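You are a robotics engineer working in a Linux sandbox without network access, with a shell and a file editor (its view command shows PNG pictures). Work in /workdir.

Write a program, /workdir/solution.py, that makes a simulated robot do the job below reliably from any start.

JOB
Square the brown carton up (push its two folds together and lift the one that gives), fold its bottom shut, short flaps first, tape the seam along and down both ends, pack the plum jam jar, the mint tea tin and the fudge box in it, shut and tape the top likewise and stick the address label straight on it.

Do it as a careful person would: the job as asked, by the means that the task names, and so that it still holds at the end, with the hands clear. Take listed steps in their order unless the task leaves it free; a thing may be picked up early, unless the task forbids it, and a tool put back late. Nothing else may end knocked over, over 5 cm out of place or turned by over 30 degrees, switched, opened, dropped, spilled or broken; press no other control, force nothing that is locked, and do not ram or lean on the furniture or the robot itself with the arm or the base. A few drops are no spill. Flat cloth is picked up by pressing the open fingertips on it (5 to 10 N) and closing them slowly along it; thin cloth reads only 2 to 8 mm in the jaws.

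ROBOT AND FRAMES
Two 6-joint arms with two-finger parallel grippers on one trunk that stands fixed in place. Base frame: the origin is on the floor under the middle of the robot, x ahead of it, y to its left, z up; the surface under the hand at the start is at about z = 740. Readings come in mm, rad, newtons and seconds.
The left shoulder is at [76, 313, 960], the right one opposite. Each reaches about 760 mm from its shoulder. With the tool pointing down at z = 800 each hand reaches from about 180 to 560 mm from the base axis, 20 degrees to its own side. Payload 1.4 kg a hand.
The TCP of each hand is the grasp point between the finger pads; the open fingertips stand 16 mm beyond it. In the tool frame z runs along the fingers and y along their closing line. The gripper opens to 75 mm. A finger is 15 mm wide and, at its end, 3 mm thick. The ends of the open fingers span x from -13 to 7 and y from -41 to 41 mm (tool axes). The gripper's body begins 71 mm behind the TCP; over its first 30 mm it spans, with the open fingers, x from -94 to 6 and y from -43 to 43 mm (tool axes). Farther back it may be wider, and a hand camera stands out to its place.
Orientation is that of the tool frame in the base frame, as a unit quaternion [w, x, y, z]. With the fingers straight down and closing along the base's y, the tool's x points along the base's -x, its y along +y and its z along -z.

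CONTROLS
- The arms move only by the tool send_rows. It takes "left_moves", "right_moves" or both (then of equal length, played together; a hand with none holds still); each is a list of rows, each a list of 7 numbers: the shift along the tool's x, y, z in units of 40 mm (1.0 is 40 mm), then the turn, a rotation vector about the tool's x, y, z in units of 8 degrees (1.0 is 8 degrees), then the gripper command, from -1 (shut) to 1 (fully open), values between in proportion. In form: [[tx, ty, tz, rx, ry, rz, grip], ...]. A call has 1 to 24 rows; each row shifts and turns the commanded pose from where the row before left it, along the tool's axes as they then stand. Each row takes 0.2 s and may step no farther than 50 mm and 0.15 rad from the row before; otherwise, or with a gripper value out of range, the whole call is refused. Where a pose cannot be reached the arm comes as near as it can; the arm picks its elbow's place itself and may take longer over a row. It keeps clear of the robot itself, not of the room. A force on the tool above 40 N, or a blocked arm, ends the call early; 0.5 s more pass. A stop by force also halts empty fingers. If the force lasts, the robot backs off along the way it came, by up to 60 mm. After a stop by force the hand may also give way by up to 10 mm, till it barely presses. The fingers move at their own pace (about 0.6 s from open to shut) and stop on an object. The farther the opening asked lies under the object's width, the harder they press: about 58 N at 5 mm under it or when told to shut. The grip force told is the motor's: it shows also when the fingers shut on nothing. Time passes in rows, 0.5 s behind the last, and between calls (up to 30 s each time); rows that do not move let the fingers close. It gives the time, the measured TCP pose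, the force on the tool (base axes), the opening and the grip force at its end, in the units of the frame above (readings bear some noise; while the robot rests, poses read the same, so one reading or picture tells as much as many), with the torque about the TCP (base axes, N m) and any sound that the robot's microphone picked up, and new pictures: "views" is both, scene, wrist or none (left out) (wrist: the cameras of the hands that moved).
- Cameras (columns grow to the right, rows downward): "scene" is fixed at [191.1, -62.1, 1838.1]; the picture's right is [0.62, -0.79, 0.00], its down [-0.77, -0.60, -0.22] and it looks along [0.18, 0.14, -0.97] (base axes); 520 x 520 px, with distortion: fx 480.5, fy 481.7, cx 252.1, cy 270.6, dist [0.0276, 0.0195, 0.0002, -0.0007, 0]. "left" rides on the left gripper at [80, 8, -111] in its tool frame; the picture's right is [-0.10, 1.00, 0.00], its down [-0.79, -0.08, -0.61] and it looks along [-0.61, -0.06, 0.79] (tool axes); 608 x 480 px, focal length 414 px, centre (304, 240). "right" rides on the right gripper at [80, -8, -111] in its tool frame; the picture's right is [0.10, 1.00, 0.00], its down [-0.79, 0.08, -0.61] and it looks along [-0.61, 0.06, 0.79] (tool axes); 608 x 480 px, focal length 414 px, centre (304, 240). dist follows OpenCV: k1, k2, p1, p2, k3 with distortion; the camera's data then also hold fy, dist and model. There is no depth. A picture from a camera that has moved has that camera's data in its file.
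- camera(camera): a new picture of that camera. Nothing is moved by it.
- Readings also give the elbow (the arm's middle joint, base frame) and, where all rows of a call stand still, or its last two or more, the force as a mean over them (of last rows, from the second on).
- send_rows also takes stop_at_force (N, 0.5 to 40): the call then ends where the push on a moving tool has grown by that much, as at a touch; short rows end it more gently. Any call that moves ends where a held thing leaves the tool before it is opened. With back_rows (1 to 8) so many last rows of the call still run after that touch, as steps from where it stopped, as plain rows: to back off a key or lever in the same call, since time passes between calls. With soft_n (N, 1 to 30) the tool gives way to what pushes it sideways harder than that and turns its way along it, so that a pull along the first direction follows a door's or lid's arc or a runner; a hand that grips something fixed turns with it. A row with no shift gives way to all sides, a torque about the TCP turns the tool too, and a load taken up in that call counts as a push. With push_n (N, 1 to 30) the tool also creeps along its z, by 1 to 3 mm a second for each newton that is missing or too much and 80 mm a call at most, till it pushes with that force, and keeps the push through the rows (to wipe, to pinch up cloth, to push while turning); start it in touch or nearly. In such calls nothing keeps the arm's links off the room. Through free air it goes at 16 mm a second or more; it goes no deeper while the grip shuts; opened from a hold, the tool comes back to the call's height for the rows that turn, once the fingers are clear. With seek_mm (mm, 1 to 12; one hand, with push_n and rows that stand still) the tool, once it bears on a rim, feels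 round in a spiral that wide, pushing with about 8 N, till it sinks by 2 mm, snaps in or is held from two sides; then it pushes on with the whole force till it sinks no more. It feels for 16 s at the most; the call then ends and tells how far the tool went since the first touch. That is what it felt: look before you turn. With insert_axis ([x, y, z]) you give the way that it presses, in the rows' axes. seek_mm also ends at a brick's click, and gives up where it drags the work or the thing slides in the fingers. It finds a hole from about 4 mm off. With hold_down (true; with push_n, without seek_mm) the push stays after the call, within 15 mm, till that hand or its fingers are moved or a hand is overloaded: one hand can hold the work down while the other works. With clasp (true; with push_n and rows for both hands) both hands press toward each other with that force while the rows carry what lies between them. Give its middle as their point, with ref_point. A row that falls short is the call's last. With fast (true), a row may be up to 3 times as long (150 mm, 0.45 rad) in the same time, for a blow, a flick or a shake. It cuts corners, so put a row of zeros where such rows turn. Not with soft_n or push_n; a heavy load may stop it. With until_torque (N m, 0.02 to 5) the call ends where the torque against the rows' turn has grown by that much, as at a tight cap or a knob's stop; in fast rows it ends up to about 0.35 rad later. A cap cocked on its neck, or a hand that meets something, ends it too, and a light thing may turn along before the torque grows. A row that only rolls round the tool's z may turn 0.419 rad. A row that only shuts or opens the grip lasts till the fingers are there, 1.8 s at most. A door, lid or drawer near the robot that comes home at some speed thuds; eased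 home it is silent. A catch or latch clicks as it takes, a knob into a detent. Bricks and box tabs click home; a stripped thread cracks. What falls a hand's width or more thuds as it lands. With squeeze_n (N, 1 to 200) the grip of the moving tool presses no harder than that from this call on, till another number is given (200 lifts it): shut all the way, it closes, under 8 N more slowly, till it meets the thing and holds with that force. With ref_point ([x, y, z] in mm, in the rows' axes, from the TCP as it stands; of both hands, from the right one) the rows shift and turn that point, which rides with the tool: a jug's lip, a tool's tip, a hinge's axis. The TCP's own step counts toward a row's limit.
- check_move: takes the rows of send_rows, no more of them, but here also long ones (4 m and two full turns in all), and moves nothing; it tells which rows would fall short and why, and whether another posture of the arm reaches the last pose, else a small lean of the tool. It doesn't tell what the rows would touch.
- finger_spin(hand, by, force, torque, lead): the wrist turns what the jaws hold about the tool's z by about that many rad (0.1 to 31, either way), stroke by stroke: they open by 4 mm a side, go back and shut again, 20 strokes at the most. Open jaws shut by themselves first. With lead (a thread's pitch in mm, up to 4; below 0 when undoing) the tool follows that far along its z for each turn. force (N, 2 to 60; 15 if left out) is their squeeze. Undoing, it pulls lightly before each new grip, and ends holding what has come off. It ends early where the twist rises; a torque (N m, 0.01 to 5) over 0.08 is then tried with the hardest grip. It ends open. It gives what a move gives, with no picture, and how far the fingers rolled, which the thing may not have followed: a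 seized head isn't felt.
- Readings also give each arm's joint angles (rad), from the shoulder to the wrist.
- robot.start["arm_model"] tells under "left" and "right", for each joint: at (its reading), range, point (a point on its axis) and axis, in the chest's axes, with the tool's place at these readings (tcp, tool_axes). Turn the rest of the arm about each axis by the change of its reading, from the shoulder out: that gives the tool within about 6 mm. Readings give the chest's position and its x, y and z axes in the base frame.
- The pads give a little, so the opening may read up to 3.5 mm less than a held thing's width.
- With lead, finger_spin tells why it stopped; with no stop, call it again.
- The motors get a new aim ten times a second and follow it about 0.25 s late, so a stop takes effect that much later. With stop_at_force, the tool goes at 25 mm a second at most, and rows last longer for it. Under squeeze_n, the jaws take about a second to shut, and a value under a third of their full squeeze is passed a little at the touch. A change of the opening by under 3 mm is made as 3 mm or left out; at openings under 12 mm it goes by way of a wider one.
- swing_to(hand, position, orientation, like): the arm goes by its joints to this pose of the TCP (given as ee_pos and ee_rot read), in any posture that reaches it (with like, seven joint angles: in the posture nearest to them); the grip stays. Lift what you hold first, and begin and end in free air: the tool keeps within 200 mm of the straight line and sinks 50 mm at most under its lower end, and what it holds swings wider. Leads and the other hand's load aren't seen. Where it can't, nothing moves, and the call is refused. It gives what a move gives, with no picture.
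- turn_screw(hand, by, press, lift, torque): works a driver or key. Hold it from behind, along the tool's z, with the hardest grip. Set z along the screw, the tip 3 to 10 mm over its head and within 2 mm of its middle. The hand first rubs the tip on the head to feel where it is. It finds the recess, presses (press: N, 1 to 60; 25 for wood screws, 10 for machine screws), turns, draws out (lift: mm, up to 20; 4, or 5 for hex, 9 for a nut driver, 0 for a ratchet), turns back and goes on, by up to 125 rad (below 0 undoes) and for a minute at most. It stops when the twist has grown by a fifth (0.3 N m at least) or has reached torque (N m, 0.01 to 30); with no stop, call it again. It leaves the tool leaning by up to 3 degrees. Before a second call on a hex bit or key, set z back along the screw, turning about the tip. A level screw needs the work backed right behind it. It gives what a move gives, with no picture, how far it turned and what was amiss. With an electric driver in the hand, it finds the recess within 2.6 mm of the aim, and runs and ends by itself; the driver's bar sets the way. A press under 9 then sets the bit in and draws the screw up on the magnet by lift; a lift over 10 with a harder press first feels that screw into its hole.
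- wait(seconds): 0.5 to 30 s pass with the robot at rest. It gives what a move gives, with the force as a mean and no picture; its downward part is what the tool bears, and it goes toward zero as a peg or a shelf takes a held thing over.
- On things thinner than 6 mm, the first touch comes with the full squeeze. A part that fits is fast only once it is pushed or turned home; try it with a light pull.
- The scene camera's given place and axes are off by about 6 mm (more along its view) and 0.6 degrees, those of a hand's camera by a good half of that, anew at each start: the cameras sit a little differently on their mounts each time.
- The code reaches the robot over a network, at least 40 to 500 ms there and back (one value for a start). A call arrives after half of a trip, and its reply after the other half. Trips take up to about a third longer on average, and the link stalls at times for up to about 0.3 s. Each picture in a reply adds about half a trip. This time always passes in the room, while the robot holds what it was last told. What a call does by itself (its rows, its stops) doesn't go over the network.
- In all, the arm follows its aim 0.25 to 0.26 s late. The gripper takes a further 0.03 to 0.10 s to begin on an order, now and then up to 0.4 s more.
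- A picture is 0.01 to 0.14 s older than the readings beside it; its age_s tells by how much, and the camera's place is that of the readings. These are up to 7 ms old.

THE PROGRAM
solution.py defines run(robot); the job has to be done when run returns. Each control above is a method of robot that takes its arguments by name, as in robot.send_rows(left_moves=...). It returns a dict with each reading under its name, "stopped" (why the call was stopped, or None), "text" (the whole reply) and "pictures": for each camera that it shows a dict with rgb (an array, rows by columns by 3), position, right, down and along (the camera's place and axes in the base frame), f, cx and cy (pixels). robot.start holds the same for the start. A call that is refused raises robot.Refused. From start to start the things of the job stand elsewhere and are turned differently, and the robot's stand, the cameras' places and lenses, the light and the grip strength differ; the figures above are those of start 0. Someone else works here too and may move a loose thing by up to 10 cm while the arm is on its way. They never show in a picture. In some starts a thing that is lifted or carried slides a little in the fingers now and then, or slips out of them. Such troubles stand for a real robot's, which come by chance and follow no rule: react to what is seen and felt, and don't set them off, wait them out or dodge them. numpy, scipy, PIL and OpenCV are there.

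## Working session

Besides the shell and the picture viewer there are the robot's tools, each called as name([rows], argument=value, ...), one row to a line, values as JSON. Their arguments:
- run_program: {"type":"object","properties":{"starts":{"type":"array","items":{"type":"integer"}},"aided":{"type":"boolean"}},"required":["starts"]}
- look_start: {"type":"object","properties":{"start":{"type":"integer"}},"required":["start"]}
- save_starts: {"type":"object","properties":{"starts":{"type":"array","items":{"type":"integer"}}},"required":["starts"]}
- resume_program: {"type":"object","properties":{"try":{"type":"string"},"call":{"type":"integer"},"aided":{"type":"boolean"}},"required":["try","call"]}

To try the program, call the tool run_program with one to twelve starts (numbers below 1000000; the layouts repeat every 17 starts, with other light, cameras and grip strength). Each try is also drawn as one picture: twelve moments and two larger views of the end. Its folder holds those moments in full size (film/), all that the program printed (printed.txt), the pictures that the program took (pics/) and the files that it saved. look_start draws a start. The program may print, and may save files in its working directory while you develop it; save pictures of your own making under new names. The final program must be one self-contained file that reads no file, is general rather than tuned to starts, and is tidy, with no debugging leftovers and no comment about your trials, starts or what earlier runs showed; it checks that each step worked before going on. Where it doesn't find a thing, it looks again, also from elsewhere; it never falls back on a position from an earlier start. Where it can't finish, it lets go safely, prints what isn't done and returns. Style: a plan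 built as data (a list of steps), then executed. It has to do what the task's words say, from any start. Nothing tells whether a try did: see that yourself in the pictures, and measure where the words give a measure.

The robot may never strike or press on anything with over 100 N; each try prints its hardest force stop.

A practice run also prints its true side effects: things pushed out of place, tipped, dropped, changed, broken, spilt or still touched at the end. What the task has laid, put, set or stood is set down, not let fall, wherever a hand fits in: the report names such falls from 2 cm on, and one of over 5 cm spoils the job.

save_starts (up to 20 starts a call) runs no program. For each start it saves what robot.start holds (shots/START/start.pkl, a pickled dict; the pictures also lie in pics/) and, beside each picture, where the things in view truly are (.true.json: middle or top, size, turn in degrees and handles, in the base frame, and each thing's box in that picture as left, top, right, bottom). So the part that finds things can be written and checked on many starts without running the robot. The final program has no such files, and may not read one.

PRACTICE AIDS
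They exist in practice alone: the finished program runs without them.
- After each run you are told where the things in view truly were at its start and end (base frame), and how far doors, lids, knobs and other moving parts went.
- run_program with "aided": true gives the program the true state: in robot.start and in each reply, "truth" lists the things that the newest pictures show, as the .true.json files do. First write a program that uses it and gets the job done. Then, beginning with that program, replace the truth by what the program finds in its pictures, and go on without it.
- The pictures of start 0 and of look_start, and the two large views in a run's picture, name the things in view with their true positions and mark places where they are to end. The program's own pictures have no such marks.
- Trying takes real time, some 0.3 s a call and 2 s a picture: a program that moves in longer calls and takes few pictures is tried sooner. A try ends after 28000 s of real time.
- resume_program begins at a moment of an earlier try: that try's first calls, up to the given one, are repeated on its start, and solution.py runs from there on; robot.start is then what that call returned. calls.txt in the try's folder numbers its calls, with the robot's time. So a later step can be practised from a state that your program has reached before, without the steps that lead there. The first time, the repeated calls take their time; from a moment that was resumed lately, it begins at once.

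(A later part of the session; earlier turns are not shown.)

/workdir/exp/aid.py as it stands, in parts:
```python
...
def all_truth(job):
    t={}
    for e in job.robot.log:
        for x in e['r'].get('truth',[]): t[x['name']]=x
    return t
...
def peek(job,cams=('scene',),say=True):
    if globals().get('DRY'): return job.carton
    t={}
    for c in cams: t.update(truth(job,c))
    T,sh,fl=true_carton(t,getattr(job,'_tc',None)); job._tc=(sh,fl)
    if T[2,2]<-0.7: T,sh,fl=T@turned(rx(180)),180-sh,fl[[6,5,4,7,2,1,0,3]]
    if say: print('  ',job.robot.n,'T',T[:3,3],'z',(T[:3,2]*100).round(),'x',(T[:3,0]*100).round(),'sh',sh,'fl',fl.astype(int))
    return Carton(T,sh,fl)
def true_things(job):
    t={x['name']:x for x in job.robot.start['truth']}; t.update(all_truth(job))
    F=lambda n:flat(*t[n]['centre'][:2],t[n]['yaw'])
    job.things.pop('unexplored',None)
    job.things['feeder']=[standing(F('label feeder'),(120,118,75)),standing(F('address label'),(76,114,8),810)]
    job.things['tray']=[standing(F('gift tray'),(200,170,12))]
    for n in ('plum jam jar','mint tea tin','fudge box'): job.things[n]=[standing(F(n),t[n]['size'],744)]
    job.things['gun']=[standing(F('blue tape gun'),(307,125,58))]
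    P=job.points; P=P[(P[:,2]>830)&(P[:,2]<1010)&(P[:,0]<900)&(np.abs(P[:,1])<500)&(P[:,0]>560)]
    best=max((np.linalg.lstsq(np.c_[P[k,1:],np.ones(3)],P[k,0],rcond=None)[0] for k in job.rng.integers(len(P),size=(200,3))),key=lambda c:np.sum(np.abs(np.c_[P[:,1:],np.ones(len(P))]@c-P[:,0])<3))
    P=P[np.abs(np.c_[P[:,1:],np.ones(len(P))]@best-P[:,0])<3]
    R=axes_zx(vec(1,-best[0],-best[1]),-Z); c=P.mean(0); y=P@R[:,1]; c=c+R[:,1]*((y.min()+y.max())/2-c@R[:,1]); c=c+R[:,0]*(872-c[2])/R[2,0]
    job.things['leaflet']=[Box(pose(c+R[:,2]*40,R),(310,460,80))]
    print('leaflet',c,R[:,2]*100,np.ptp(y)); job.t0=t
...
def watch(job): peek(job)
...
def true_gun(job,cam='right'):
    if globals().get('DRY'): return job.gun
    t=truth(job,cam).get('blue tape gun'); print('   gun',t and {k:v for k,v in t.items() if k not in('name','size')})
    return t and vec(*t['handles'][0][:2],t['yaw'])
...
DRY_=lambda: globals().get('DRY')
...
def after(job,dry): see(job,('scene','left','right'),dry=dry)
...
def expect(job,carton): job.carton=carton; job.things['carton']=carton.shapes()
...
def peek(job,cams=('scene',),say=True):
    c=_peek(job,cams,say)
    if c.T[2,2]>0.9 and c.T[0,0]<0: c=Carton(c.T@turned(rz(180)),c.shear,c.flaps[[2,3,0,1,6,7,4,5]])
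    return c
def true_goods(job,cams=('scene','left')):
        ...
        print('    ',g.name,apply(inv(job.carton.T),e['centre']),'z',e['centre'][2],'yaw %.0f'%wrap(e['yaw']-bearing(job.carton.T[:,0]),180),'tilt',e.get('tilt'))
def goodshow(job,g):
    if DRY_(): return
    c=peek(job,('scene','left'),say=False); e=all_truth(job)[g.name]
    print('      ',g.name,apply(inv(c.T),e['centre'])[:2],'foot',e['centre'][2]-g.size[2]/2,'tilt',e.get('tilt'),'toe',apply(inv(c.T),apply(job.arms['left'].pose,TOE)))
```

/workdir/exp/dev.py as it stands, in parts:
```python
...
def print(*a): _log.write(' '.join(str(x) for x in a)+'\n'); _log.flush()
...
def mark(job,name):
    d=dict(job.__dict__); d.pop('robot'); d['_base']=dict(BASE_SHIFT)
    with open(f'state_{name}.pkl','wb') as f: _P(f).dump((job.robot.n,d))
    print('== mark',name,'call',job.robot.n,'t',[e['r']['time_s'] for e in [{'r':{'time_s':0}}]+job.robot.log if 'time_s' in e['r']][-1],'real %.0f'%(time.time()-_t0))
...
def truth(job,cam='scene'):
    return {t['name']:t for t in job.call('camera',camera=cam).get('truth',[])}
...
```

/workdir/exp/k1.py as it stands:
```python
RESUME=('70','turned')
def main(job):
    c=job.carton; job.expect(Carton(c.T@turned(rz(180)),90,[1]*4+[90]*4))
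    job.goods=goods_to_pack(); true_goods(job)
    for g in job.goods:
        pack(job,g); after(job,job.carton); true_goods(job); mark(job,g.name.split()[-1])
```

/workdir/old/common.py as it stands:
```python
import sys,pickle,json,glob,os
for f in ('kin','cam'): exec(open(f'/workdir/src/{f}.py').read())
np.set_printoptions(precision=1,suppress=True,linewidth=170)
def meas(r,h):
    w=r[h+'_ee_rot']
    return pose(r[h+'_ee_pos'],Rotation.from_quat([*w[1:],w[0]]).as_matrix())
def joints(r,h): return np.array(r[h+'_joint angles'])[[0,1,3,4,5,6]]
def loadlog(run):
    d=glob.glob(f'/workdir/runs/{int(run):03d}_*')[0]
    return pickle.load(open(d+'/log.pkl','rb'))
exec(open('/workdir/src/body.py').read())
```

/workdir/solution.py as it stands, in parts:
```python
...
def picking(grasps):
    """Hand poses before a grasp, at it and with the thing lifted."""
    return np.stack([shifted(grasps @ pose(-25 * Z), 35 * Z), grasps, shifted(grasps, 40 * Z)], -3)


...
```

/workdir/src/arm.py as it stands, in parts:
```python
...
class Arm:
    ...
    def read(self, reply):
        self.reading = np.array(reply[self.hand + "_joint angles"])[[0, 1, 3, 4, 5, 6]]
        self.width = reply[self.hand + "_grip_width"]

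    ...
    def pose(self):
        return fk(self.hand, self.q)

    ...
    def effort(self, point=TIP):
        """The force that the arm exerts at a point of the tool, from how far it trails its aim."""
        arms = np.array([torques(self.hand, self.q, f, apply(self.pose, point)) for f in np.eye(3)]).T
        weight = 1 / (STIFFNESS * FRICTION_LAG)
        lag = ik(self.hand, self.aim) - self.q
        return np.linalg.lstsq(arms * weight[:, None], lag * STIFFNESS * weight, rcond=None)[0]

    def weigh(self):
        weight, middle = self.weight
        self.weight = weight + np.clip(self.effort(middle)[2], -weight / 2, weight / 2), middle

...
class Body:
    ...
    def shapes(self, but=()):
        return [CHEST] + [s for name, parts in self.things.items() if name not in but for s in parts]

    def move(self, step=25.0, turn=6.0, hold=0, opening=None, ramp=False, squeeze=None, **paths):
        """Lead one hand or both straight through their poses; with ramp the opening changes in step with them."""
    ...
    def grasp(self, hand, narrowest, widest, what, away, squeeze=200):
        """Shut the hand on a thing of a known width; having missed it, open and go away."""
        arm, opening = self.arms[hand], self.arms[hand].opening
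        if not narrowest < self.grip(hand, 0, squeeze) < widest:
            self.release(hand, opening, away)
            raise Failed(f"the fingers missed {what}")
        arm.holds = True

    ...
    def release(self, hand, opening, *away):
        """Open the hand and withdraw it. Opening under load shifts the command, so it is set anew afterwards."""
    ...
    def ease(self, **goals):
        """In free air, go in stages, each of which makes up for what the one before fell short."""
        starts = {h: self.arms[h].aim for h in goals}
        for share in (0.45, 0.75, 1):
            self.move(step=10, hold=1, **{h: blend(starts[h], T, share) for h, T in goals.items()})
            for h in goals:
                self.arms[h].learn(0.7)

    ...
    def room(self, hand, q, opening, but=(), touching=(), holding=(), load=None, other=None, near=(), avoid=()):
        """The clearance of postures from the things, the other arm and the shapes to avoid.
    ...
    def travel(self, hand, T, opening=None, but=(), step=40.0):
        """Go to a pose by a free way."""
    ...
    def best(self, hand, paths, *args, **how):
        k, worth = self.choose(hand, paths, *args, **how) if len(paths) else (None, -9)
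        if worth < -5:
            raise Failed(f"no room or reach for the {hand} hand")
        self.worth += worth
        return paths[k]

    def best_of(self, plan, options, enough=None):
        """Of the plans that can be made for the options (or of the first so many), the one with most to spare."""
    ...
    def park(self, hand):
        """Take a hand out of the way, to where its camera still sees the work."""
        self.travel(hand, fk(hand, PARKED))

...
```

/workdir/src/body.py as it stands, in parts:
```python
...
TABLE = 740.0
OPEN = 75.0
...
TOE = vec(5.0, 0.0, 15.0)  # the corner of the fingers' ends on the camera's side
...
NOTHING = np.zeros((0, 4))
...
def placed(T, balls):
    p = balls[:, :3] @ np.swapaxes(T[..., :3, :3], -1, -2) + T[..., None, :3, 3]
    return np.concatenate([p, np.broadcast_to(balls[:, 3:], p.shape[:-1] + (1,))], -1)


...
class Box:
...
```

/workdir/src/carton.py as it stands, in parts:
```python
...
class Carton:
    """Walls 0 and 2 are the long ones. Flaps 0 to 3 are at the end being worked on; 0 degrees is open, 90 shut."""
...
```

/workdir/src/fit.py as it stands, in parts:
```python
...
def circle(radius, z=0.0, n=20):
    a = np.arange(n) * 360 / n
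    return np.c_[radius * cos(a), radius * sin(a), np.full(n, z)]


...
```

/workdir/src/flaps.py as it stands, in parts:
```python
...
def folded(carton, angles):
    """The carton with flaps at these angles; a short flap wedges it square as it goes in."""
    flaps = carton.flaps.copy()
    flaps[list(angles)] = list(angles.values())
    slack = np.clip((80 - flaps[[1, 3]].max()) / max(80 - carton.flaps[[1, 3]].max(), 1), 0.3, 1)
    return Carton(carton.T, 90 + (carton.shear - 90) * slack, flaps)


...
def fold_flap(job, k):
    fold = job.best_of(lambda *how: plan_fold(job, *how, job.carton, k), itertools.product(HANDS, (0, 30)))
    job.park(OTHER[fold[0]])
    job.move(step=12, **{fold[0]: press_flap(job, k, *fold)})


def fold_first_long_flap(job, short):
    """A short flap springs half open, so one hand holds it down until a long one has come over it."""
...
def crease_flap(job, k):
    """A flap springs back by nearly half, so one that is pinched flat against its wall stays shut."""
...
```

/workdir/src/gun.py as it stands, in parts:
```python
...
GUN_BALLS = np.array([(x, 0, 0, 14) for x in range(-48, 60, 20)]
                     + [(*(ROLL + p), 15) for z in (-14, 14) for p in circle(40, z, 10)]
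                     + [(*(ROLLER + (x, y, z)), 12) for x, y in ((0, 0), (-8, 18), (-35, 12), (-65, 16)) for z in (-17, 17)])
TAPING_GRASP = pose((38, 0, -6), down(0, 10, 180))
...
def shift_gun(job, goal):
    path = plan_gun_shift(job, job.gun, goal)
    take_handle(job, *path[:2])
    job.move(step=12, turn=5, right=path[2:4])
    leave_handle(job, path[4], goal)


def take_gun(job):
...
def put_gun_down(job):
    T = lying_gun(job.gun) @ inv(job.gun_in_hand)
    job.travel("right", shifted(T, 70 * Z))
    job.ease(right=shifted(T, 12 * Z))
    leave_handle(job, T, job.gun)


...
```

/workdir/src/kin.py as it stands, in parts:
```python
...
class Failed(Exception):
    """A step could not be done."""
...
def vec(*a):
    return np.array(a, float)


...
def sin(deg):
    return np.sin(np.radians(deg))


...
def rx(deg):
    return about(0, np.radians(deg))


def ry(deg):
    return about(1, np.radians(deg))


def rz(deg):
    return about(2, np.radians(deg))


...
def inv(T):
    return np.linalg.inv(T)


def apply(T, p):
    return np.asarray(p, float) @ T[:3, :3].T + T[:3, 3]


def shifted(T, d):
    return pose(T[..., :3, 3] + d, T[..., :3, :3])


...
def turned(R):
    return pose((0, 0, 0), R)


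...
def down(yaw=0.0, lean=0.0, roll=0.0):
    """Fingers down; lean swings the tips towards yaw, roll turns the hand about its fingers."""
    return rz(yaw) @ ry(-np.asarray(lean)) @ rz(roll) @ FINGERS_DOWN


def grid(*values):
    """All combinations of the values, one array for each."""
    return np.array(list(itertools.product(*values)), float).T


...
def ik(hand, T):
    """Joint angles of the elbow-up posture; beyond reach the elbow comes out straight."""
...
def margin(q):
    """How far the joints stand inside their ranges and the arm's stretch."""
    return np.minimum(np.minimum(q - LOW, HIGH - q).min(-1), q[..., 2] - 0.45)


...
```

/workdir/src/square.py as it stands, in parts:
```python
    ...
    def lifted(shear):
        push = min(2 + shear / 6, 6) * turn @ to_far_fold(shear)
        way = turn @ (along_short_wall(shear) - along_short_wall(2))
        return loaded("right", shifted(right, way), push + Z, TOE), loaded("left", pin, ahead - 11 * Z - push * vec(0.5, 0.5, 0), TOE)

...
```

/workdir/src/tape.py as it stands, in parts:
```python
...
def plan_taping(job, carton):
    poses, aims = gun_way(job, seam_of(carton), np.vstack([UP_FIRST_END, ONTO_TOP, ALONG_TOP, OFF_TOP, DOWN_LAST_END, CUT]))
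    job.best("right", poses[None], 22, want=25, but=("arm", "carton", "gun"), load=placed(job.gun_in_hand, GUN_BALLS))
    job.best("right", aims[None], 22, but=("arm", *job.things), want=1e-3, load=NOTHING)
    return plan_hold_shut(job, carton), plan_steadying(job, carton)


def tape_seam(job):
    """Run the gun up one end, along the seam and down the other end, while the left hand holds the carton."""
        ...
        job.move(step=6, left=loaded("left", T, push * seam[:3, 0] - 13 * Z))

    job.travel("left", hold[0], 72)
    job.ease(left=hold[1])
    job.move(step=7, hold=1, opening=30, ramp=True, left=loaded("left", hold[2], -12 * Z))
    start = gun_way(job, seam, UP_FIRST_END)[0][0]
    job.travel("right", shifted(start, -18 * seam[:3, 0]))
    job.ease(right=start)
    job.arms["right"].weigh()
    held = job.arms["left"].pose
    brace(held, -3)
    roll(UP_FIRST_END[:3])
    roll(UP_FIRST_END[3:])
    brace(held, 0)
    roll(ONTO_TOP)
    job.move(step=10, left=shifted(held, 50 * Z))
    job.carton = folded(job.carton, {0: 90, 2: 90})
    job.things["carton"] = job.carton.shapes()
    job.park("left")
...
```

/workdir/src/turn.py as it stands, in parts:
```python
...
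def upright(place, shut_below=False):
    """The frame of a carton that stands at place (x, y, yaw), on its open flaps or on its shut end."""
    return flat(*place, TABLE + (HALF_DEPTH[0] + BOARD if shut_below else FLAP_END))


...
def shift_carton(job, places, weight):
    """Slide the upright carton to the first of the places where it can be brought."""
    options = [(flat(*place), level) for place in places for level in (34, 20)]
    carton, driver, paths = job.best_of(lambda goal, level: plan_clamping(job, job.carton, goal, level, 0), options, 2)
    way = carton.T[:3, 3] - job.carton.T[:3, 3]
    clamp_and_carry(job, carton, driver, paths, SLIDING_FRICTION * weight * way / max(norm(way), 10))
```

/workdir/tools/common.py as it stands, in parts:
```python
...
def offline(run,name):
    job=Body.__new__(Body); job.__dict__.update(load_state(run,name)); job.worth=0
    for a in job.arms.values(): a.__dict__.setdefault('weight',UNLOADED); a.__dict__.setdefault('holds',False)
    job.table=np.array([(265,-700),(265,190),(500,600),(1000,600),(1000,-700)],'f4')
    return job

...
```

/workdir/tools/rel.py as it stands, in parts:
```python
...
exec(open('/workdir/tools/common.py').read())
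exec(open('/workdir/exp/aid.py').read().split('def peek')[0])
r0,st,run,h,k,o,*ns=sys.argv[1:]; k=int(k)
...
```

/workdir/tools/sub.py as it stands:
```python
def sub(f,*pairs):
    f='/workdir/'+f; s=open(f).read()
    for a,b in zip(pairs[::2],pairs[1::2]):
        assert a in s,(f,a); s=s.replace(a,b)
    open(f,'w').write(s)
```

```bash
cd /workdir; cat > src/pack.py <<'E'

# ---------------------------------------------------------------- packing

FLOOR = TABLE + 8
# Ways down into the carton: the height over the floor, how far ahead of the spot, and how far tipped back.
# The hand barely fits, and its camera has to pass the near flap's edge with room to spare.
LENGTHWISE_IN = np.array([(205, 24, 15), (130, 24, 15), (95, 21, 13), (62, 10, 6), (35, 2, 0), (0, 0, 0)])
INTO_CORNER = np.array([(205, -12, 0), (150, -12, 0), (100, -8, 0), (55, 0, 0), (25, 0, 0), (0, 0, 0)])


class Goods:
    """A thing to pack; its frame is in the middle of its foot. Its spot leaves the near flap room to swing in."""

    def __init__(self, name, size, squeeze, weight, spot, way, grips):
        self.name, self.size, self.squeeze, self.weight = name, vec(*size), squeeze, weight
        self.spot, self.way, self.round = vec(*spot), way, size[0] == size[1]
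        self.grasps = [pose((along, 0, size[2] - depth), down(0, lean)) @ pose(-TOE) for lean, along, depth in grips]
        self.T = self.grasp = None

    def shape(self, T):
        return (Cylinder if self.round else Box)(T @ pose(self.size[2] / 2 * Z), self.size)

    def balls(self):
        x, y, height = self.size / 2 - 8
        rim = circle(y, 0, 8) if self.round else grid(np.linspace(-x, x, 4), (-y, y), (0,)).T
        return np.c_[np.vstack([rim, rim + (2 * height + 8) * Z]), np.full(2 * len(rim), 8)]


def goods_to_pack():
    slanting = [(lean, 0, 24) for lean in range(45, 61, 5)]
    return [Goods("fudge box", (100, 45, 40), 22, 1.6, (3, 0), LENGTHWISE_IN, ((15, 20, 28), (20, 28, 28), (24, 34, 28))),
            Goods("plum jam jar", (54, 54, 68), 35, 2.4, (81, 44), INTO_CORNER, slanting),
            Goods("mint tea tin", (51, 51, 70), 22, 1.2, (82, -40), INTO_CORNER, slanting)]


def picking(grasps):
    """Hand poses before a grasp, at it and with the thing lifted."""
    return np.stack([shifted(grasps @ pose(-25 * Z), 35 * Z), grasps, shifted(grasps, 40 * Z)], -3)


def plan_pick(job, goods, grasp):
    heading, = grid(range(0, 360, 10) if goods.round else (0, 180))
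    paths = picking(goods.T @ turned(rz(heading)) @ grasp)
    return job.best("left", paths, OPEN, want=20, but=("arm", goods.name), touching=("table", "tray"))


def plan_put_in(job, goods, carton, grasp):
    """The hand's way down into the carton, leaning away from the wall that the spot is next to."""
    heights, ahead, tipped = goods.way.T
    aside = np.sign(goods.spot[1])
    yaw, tilt = grid(range(0, 17, 4), range(4, 15, 2)) * abs(aside)
    spots = np.c_[goods.spot[0] + ahead, goods.spot[1] * np.interp(heights, (55, 150), (1, 0.85)), heights + FLOOR - carton.T[2, 3]]
    spots = spots + np.outer(sin(tilt), goods.size[1] / 2 * Z)[:, None]
    paths = carton.T @ pose(spots, (rz(aside * yaw) @ rx(aside * tilt))[:, None] @ ry(-tipped)) @ grasp
    walls = [Box(b.T, 2 * b.half - (0, 4, 0)) for b in carton.shapes()]
    return job.best("left", paths, goods.size[1] + 7, tilt / 20 + yaw / 80, want=9, but=("arm", "carton", goods.name),
                    avoid=[walls] * len(heights))


def plan_packing(job, goods, carton):
    def plan(grasp):
        plan_put_in(job, goods, carton, grasp)
        return grasp, plan_pick(job, goods, grasp)

    return job.best_of(plan, zip(goods.grasps))


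def pick_up(job, goods, grasp, path):
    arm = job.arms["left"]
    job.park("right")
    job.travel("left", path[0], OPEN)
    job.ease(left=path[1])
    job.grasp("left", goods.size[1] - 6, goods.size[1] + 9, "the " + goods.name, path[0], goods.squeeze)
    del job.things[goods.name]
    goods.grasp = grasp
    arm.load, arm.weight = placed(inv(grasp), goods.balls()), (goods.weight, apply(inv(grasp), goods.size[2] / 2 * Z))
    job.move(step=12, hold=1, left=path[2])


def put_in(job, goods):
    arm = job.arms["left"]
    path = plan_put_in(job, goods, job.carton, goods.grasp)
    print('#', goods.name, 'lean %.0f' % np.degrees(np.arccos(-goods.grasp[2, 2])), 'room', job.room('left', ik('left', path), goods.size[1] + 7, but=('arm', goods.name)), margin(ik('left', path)).round(2).tolist())
    job.travel("left", path[0])
    job.ease(left=path[1])
    for k, (T, slack) in enumerate(zip([*path[2:-1], shifted(path[-1], -5 * Z)], (10, 10, 10, 20))):
        job.move(step=8, hold=1, left=T)
        job.watch(); goodshow(job, goods)
        if arm.pose[2, 3] - T[2, 3] > slack:
            job.move(step=12, left=path[k + 1::-1])
            raise Failed(f"the {goods.name} met something on its way into the carton")
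    goods.T, goods.grasp = job.carton.T @ pose((*goods.spot, FLOOR - job.carton.T[2, 3])), None
    job.things[goods.name] = [goods.shape(goods.T)]
    job.release("left", goods.size[1] + 7, *path[-2::-1])


def pack(job, goods):
    if goods.grasp is None:
        pick_up(job, goods, *plan_packing(job, goods, job.carton))
    put_in(job, goods)
E
python3 - <<'E'
import sys; sys.path.insert(0,'tools')
from sub import sub
sub('exp/aid.py',"c=peek(job,('scene','left'),say=False); e=all_truth(job)[g.name]\n    print('      ',g.name,","c=peek(job,('scene',),say=False); e=all_truth(job)[g.name]\n    print('      ',c.T[:2,3],c.flaps[:4],'F',job.arms['left'].effort(),")
sub('src/pack.py',"job.watch(); goodshow","goodshow")
E
tools/b exp/k1.py
```

```text
resume 070_start10 call 334
    return job.best("left", paths, goods.size[1] + 7, tilt / 20 + yaw / 80, want=9, but=("arm", "carton", goods.name),
           ~~~~~~~~^^^^^^^^^^^^^^^^^^^^^^^^^^^^^^^^^^^^^^^^^^^^^^^^^^^^^^^^^^^^^^^^^^^^^^^^^^^^^^^^^^^^^^^^^^^^^^^^^^^
                    avoid=[walls] * len(heights))
                    ^^^^^^^^^^^^^^^^^^^^^^^^^^^^^
  File "solution.py", line 694, in best
    raise Failed(f"no room or reach for the {hand} hand")
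sol.Failed: no room or reach for the left hand
```

resume_program(try="070_start10", call=334, aided=true)

```text
start 10: the program ran to its end; ended at 650 s after 11 calls; force stops 0; side effects: pk fudge is still touched; picture: runs/075_start10/film.png
truly, at the start (base frame, mm): brown carton middle [449.0, 54.0, 742.0], turned -93.0 degrees; plum jam jar middle [568.0, 406.0, 778.0], turned -66.0 degrees; brown carton inside top [404.0, 57.0, 818.0], turned -93.0 degrees; mint tea tin middle [611.0, 310.0, 779.0], turned -66.0 degrees; fudge box middle [513.0, 320.0, 764.0], turned -64.0 degrees; address label middle [485.0, -311.0, 815.0], turned -96.0 degrees; brown carton back bottom flap middle [352.0, -91.0, 751.0], turned to 0.0 degrees (shut 90.0, open 0.0); brown carton back wall middle [441.0, -95.0, 751.0], turned to 178.0 degrees (shut 90.0, open 0.0); brown carton front bottom flap middle [360.0, 59.0, 742.0], turned to 0.0 degrees (shut 90.0, open 0.0); brown carton left bottom flap middle [366.0, 94.0, 748.0], turned to 0.0 degrees (shut 90.0, open 0.0); brown carton left wall middle [451.0, 89.0, 748.0], turned to 2.0 degrees (shut 90.0, open 0.0); brown carton back top flap middle [530.0, -100.0, 751.0], turned to 0.0 degrees (shut 90.0, open 0.0); brown carton front top flap middle [538.0, 50.0, 742.0], turned to 0.0 degrees (shut 90.0, open 0.0); brown carton left top flap middle [536.0, 85.0, 748.0], turned to 0.0 degrees (shut 90.0, open 0.0); label feeder middle [511.0, -314.0, 777.0], turned -96.0 degrees
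truly, at the end (base frame, mm): brown carton middle [464.0, -65.0, 792.0], turned 161.0 degrees; brown carton inside top [489.0, 7.0, 748.0], turned 161.0 degrees; mint tea tin middle [611.0, 310.0, 779.0], turned -66.0 degrees; fudge box middle [513.0, 320.0, 803.0], turned -64.0 degrees; address label middle [485.0, -311.0, 815.0], turned -96.0 degrees; gift tray middle [554.0, 339.0, 746.0], turned -66.0 degrees; brown carton back wall middle [514.0, 80.0, 792.0], turned to 90.2 degrees (shut 90.0, open 0.0); brown carton back top flap middle [514.0, 80.0, 881.0], turned to 0.9 degrees (shut 90.0, open 0.0); brown carton back bottom flap middle [502.0, 44.0, 742.0], turned to 90.3 degrees (shut 90.0, open 0.0); brown carton right wall middle [383.0, 44.0, 792.0], turned to 89.8 degrees (shut 90.0, open 0.0); brown carton right bottom flap middle [419.0, 31.0, 746.0], turned to 89.9 degrees (shut 90.0, open 0.0); brown carton right top flap middle [384.0, 43.0, 877.0], turned to 1.3 degrees (shut 90.0, open 0.0); brown carton left bottom flap middle [559.0, -16.0, 746.0], turned to 90.0 degrees (shut 90.0, open 0.0); brown carton left wall middle [595.0, -29.0, 792.0], turned to 89.8 degrees (shut 90.0, open 0.0); blue tape gun middle [422.0, -460.0, 769.0], turned 39.0 degrees; brown carton front bottom flap middle [477.0, -29.0, 742.0], turned to 90.3 degrees (shut 90.0, open 0.0)
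truly, parts that move: brown carton back bottom flap turns from 90 (shut) to 0 (open) degrees: 0 at the start, 0 to 90.3 on the way, 90.3 at the end; brown carton back wall turns from 90 (shut) to 0 (open) degrees: 178 at the start, 90.2 to 178 on the way, 90.2 at the end; brown carton front bottom flap turns from 90 (shut) to 0 (open) degrees: 0 at the start, 0 to 90.3 on the way, 90.3 at the end; brown carton left bottom flap turns from 90 (shut) to 0 (open) degrees: 0 at the start, 0 to 90 on the way, 90 at the end; brown carton left wall turns from 90 (shut) to 0 (open) degrees: 2 at the start, 2 to 89.8 on the way, 89.8 at the end; brown carton back top flap turns from 90 (shut) to 0 (open) degrees: 0 at the start, 0 to 0.9 on the way, 0.9 at the end; brown carton front top flap turns from 90 (shut) to 0 (open) degrees: 0 at the start, 0 to 1 on the way, 1 at the end; brown carton left top flap turns from 90 (shut) to 0 (open) degrees: 0 at the start, 0 to 1.3 on the way, 1.3 at the end
```

```bash
cd /workdir; tools/o
```

```text
     fudge box [-78.6 303.5 -28.8] z 764.0 yaw -45 tilt 0
     plum jam jar [-54.4 402.7 -14.8] z 778.0 yaw -47 tilt 0
     mint tea tin [ 17.4 325.8 -13.9] z 779.0 yaw -47 tilt 0
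main(job)
         ~~~~^^^^^
  File "solution.py", line 1958, in main
    pack(job,g); after(job,job.carton); true_goods(job); mark(job,g.name.split()[-1])
    ~~~~^^^^^^^
  File "solution.py", line 1797, in pack
    put_in(job, goods)
    ~~~~~~^^^^^^^^^^^^
  File "solution.py", line 1779, in put_in
    path = plan_put_in(job, goods, job.carton, goods.grasp)
  File "solution.py", line 1753, in plan_put_in
    return job.best("left", paths, goods.size[1] + 7, tilt / 20 + yaw / 80, want=9, but=("arm", "carton", goods.name),
           ~~~~~~~~^^^^^^^^^^^^^^^^^^^^^^^^^^^^^^^^^^^^^^^^^^^^^^^^^^^^^^^^^^^^^^^^^^^^^^^^^^^^^^^^^^^^^^^^^^^^^^^^^^^
                    avoid=[walls] * len(heights))
                    ^^^^^^^^^^^^^^^^^^^^^^^^^^^^^
  File "solution.py", line 694, in best
    raise Failed(f"no room or reach for the {hand} hand")
<run_path>.Failed: no room or reach for the left hand
```

```bash
cd /workdir; python3 - <<'E'
import sys; sys.path.insert(0,'tools')
from sub import sub
sub('src/pack.py',"avoid=[walls] * len(heights))","avoid=[walls] * len(heights), load=NOTHING)")
E
cat > exp/k1.py <<'E'
RESUME=('70','turned')
def flaps_(job,tag):
    for k in (3,1):
        job.worth=0; fold_flap(job,k); print('# fold',k,'%.1f'%job.worth); after(job,folded(job.carton,{k:55})); mark(job,f'{tag}flap{k}')
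        if k==3: job.worth=0; crease_flap(job,k); print('# crease %.1f'%job.worth); after(job,folded(job.carton,{k:88})); mark(job,f'{tag}crease{k}')
    job.worth=0; k=fold_first_long_flap(job,1); print('# long',k,'%.1f'%job.worth); after(job,folded(job.carton,{k:48,1:87})); mark(job,tag+'long1')
    if job.carton.flaps[k]<35 or job.carton.flaps[1]<75: return
    job.worth=0; fold_flap(job,2-k); print('# long2 %.1f'%job.worth); after(job,folded(job.carton,{2-k:48})); mark(job,tag+'long2')
def main(job):
    c=job.carton; job.expect(Carton(c.T@turned(rz(180)),90,[1]*4+[90]*4))
    job.goods=goods_to_pack(); true_goods(job)
    for g in job.goods:
        pack(job,g); after(job,job.carton); true_goods(job); mark(job,g.name.split()[-1])
    for g in job.goods: del job.things[g.name]
    flaps_(job,'top')
E
time tools/b exp/k1.py
```

```text
resume 070_start10 call 334
# fudge box lean 24 room [55.2 21.9  2.6  1.7  2.  -5.8] [0.18, 0.58, 0.63, 0.49, 0.31, 0.4]
# plum jam jar lean 55 room [39.3 10.2  6.9 -0.3  0.2 -3.9] [0.59, 0.8, 0.9, 0.93, 0.96, 0.97]
# mint tea tin lean 55 room [37.6 13.6  7.9  0.7  1.2 -4.7] [0.73, 0.91, 1.0, 1.01, 1.03, 1.04]
# fold 3 -0.4
# crease -0.5
# fold 1 -0.9
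# long 2 -2.4
# long2 -0.7
real	0m13.244s
user	0m12.718s
sys	0m0.591s
```

resume_program(try="070_start10", call=334, aided=true)

```text
start 10: the program ran to its end; ended at 882 s after 166 calls; force stops 0; side effects: none; picture: runs/076_start10/film.png
truly, at the start (base frame, mm): brown carton middle [449.0, 54.0, 742.0], turned -93.0 degrees; plum jam jar middle [568.0, 406.0, 778.0], turned -66.0 degrees; brown carton inside top [404.0, 57.0, 818.0], turned -93.0 degrees; mint tea tin middle [611.0, 310.0, 779.0], turned -66.0 degrees; fudge box middle [513.0, 320.0, 764.0], turned -64.0 degrees; address label middle [485.0, -311.0, 815.0], turned -96.0 degrees; brown carton back bottom flap middle [352.0, -91.0, 751.0], turned to 0.0 degrees (shut 90.0, open 0.0); brown carton back wall middle [441.0, -95.0, 751.0], turned to 178.0 degrees (shut 90.0, open 0.0); brown carton front bottom flap middle [360.0, 59.0, 742.0], turned to 0.0 degrees (shut 90.0, open 0.0); brown carton left bottom flap middle [366.0, 94.0, 748.0], turned to 0.0 degrees (shut 90.0, open 0.0); brown carton left wall middle [451.0, 89.0, 748.0], turned to 2.0 degrees (shut 90.0, open 0.0); brown carton back top flap middle [530.0, -100.0, 751.0], turned to 0.0 degrees (shut 90.0, open 0.0); brown carton front top flap middle [538.0, 50.0, 742.0], turned to 0.0 degrees (shut 90.0, open 0.0); brown carton left top flap middle [536.0, 85.0, 748.0], turned to 0.0 degrees (shut 90.0, open 0.0); label feeder middle [511.0, -314.0, 777.0], turned -96.0 degrees
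truly, at the end (base frame, mm): brown carton middle [474.0, -56.0, 792.0], turned 159.0 degrees; fudge box middle [507.0, 14.0, 767.0], turned -20.0 degrees; address label middle [485.0, -311.0, 815.0], turned -96.0 degrees; brown carton front top flap middle [483.0, -33.0, 872.0], turned to 40.2 degrees (shut 90.0, open 0.0); brown carton back top flap middle [519.0, 61.0, 869.0], turned to 46.2 degrees (shut 90.0, open 0.0); brown carton right top flap middle [433.0, 42.0, 841.0], turned to 86.7 degrees (shut 90.0, open 0.0); brown carton left top flap middle [570.0, -11.0, 841.0], turned to 86.5 degrees (shut 90.0, open 0.0); brown carton right wall middle [397.0, 56.0, 792.0], turned to 89.8 degrees (shut 90.0, open 0.0); brown carton back wall middle [529.0, 87.0, 792.0], turned to 90.2 degrees (shut 90.0, open 0.0); brown carton left bottom flap middle [570.0, -11.0, 745.0], turned to 89.7 degrees (shut 90.0, open 0.0); label feeder middle [511.0, -314.0, 777.0], turned -96.0 degrees; gift tray middle [554.0, 339.0, 746.0], turned -66.0 degrees; carton leaflet middle [867.0, -123.0, 873.0], turned -87.0 degrees; blue tape gun middle [422.0, -460.0, 769.0], turned 39.0 degrees
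truly, parts that move: brown carton back bottom flap turns from 90 (shut) to 0 (open) degrees: 0 at the start, 0 to 90.3 on the way, 90 at the end; brown carton back wall turns from 90 (shut) to 0 (open) degrees: 178 at the start, 90.2 to 178 on the way, 90.2 at the end; brown carton front bottom flap turns from 90 (shut) to 0 (open) degrees: 0 at the start, 0 to 90.3 on the way, 90 at the end; brown carton left bottom flap turns from 90 (shut) to 0 (open) degrees: 0 at the start, 0 to 90 on the way, 89.7 at the end; brown carton left wall turns from 90 (shut) to 0 (open) degrees: 2 at the start, 2 to 89.8 on the way, 89.8 at the end; brown carton back top flap turns from 90 (shut) to 0 (open) degrees: 0 at the start, 0 to 90.3 on the way, 46.2 at the end; brown carton front top flap turns from 90 (shut) to 0 (open) degrees: 0 at the start, -10.6 to 79.3 on the way, 40.2 at the end; brown carton left top flap turns from 90 (shut) to 0 (open) degrees: 0 at the start, 0 to 109.6 on the way, 86.5 at the end
```

```bash
cd /workdir; tools/o
```

```text
     fudge box [-78.6 303.5 -28.8] z 764.0 yaw -45 tilt 0
     plum jam jar [-54.4 402.7 -14.8] z 778.0 yaw -47 tilt 0
     mint tea tin [ 17.4 325.8 -13.9] z 779.0 yaw -47 tilt 0
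# fudge box lean 24 room [55.2 21.9  2.6  1.7  2.  -5.8] [0.18, 0.58, 0.63, 0.49, 0.31, 0.4]
       [489.1   7.4] [1.  1.3 0.9 1.3] F [ 0.5 -0.4 -1.3] [19.3 -1.2] foot 848.0 tilt 14 toe [56.2  1.6 76.7]
       [489.1   7.4] [1.  1.3 0.9 1. ] F [-0.  -0.2 -0.8] [19.3 -1.2] foot 848.0 tilt 14 toe [48.3  2.5 38.5]
       [489.1   7.4] [1.  1.3 0.9 1. ] F [ 0.1 -0.1 -1.3] [4.8 1.2] foot 787.0 tilt 1 toe [41.5  1.6  9.1]
       [489.1   7.4] [1.  1.3 0.9 1. ] F [ 0.2 -0.2 -1.3] [5.7 1.5] foot 749.0 tilt 1 toe [ 41.5   1.5 -30.9]
   364 T [489.1   7.4 792.7] z [  0.   0. 100.] x [-95.  32.   0.] sh 90.2 fl [ 0  0  1  1 90 89 90 89]
     fudge box [  5.7   1.5 -25.7] z 767.0 yaw 1 tilt 0
     plum jam jar [-54.4 402.7 -14.7] z 778.0 yaw -47 tilt 0
     mint tea tin [ 17.4 325.8 -13.7] z 779.0 yaw -47 tilt 0
== mark box call 366 t 671.5 real 49
# plum jam jar lean 55 room [39.2 10.3  6.4 -0.6  0.1 -3.8] [0.58, 0.79, 0.9, 0.92, 0.95, 0.96]
       [489.1   7.4] [1.  1.3 0.9 0.6] F [-0.4  0.   0.3] [75.  30.5] foot 855.0 tilt 14 toe [ 75.7  31.  105.7]
       [489.1   7.4] [1.  0.7 0.9 0.6] F [-0.1 -0.   0.3] [81.9 35. ] foot 809.0 tilt 14 toe [83.3 33.7 59.9]
       [489.1   7.4] [1.  0.6 0.9 0.6] F [-0.5 -0.1  0.6] [82.5 36.4] foot 779.0 tilt 14 toe [83.4 35.1 29.9]
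       [490.3   7. ] [1.  0.6 0.9 0.6] F [-0.7 -0.2  0.7] [82.8 37.9] foot 752.0 tilt 14 toe [83.1 36.5  2.8]
   393 T [490.3   8.  792.7] z [ -0.  -0. 100.] x [-94.  33.  -0.] sh 90.2 fl [ 0  0  1  0 90 89 90 89]
     fudge box [  5.7   0.9 -25.7] z 767.0 yaw 1 tilt 0
     plum jam jar [ 80.1  42.7 -11.8] z 781.0 yaw 2 tilt 0
     mint tea tin [ 14.4 324.9 -14. ] z 779.0 yaw -47 tilt 0
== mark jar call 395 t 707.3 real 99
# mint tea tin lean 60 room [37.7 14.1  6.9  0.6  1.1 -4.6] [0.88, 1.04, 1.11, 1.11, 1.13, 1.12]
       [490.3   8. ] [1.  0.6 0.8 0.6] F [-0.7  0.3  0.2] [ 71.  -31.3] foot 846.0 tilt 7 toe [ 74.6 -30.7 103.5]
       [490.3   8. ] [1.  0.6 0.8 0.6] F [-0.3 -0.2  0.3] [ 71.  -31.3] foot 846.0 tilt 7 toe [ 82.7 -32.3  57.6]
       [490.3   8. ] [1.  0.6 0.8 0.6] F [-0.1 -0.4 -0.2] [ 71.  -31.3] foot 846.0 tilt 7 toe [ 82.9 -32.2  29.3]
       [490.3   8. ] [1.  0.6 0.8 0.6] F [ 0.4 -0.8 -1.4] [ 83.4 -33.4] foot 750.0 tilt 6 toe [ 87.2 -33.4   7.5]
   423 T [490.3   8.  792.7] z [ -0.  -0. 100.] x [-94.  33.  -0.] sh 90.2 fl [ 0  0  1  0 90 89 90 89]
     fudge box [  5.7   0.9 -25.7] z 767.0 yaw 1 tilt 0
     plum jam jar [ 80.1  42.8 -11.8] z 781.0 yaw 2 tilt 0
     mint tea tin [ 82.4 -33.7 -10.8] z 782.0 yaw -80 tilt 0
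== mark tin call 425 t 744.0 real 150
   reached 38
   fl 38 sh 90.2 box [-0.4  0.3] toe [-9.  66.1] F [ 0.  -0.3 -6.8] tilt 0.4 legs [90.2 90.2] w 29.4 0.1
   fl 102 sh 90.2 box [-0.4  0.1] toe [-5.5 51. ] F [-0.5  0.5 -3.9] tilt 0.4 legs [90.2 90.2] w 29.6 0.1
# fold 3 -0.4
   438 T [490.5   7.9 792.5] z [ -0.   0. 100.] x [-94.  33.  -0.] sh 90.2 fl [ 0 52  0  0 90 89 90 89]
== mark topflap3 call 438 t 767.4 real 179
   fl 113 sh 90.2 box [ 0.  -0.1] toe [35.6 -8.7] F [-0.4 -0.5 -3.6] tilt 0.3 legs [90.2 90.2] w 64.3 0.2
   fl 161 sh 90.2 box [-0.8  3.8] toe [15.3 23.8] F [-0.5  0.6 -2.9] tilt 0.2 legs [90.2 90.2] w 12.4 5.3
   fl 120 sh 90.2 box [-0.9  4.2] toe [ 40.4 -11.6] F [-0.3  0.2 -2.5] tilt 0.3 legs [90.2 90.2] w 64.5 0.7
# crease -0.5
   453 T [494.6   7.6 792.7] z [ -0.   0. 100.] x [-94.  33.  -0.] sh 90.2 fl [ 0 84  0  0 90 89 90 89]
== mark topcrease3 call 453 t 787.7 real 205
   reached 39
   fl 34 sh 90.2 box [ 0.  -0.2] toe [-9.4 66.6] F [-0.5  1.2 -6.6] tilt 0.2 legs [90.1 90.1] w 29.4 0.1
   fl 110 sh 90.2 box [ 0.  -0.1] toe [-2.1 59.1] F [-0.8  1.1 -2.1] tilt 0.0 legs [90.1 90.1] w 29.6 0.1
# fold 1 -0.9
   466 T [494.9   7.6 792.5] z [ -0.   0. 100.] x [-94.  33.  -0.] sh 90.2 fl [ 0 84  0 57 90 89 90 89]
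== mark topflap1 call 466 t 812.6 real 237
   fl 101 sh 90.2 box [-0.1  0.2] toe [-3.3 50.8] F [-1.5  2.3 -1.1] tilt 0.1 legs [90.1 90.1] w 0.0 42.8
   reached 53
   fl 54 sh 90.2 box [0.1 0. ] toe [-12.   61.1] F [ -1.7  -1.1 -10.2] tilt 0.1 legs [90.1 90.1] w 0.0 34.6
   fl 90 sh 90.2 box [ 0.2 -0. ] toe [-0.7 53.2] F [ 0.7  1.  -8.5] tilt 0.1 legs [90. 90.] w 0.0 35.3
# long 2 -2.4
   487 T [494.9   7.3 792.4] z [  0.   0. 100.] x [-95.  32.   0.] sh 90.2 fl [46 86 -1 86 90 89 90 89]
== mark toplong1 call 487 t 856.7 real 304
   reached 57
   fl 49 sh 90.2 box [-0.1  0.1] toe [-6.  57.5] F [-0.9 -1.4 -9. ] tilt 0.1 legs [90. 90.] w 29.4 0.0
   fl 79 sh 90.2 box [0.6 9.9] toe [-0.8 50.4] F [  0.   -0.4 -11.5] tilt 0.1 legs [90. 90.] w 29.0 0.0
# long2 -0.7
   500 T [501.9  15.4 791.8] z [ -0.   0. 100.] x [-93.  36.  -1.] sh 90.2 fl [46 86 40 86 90 89 90 89]
== mark toplong2 call 500 t 881.2 real 336
```

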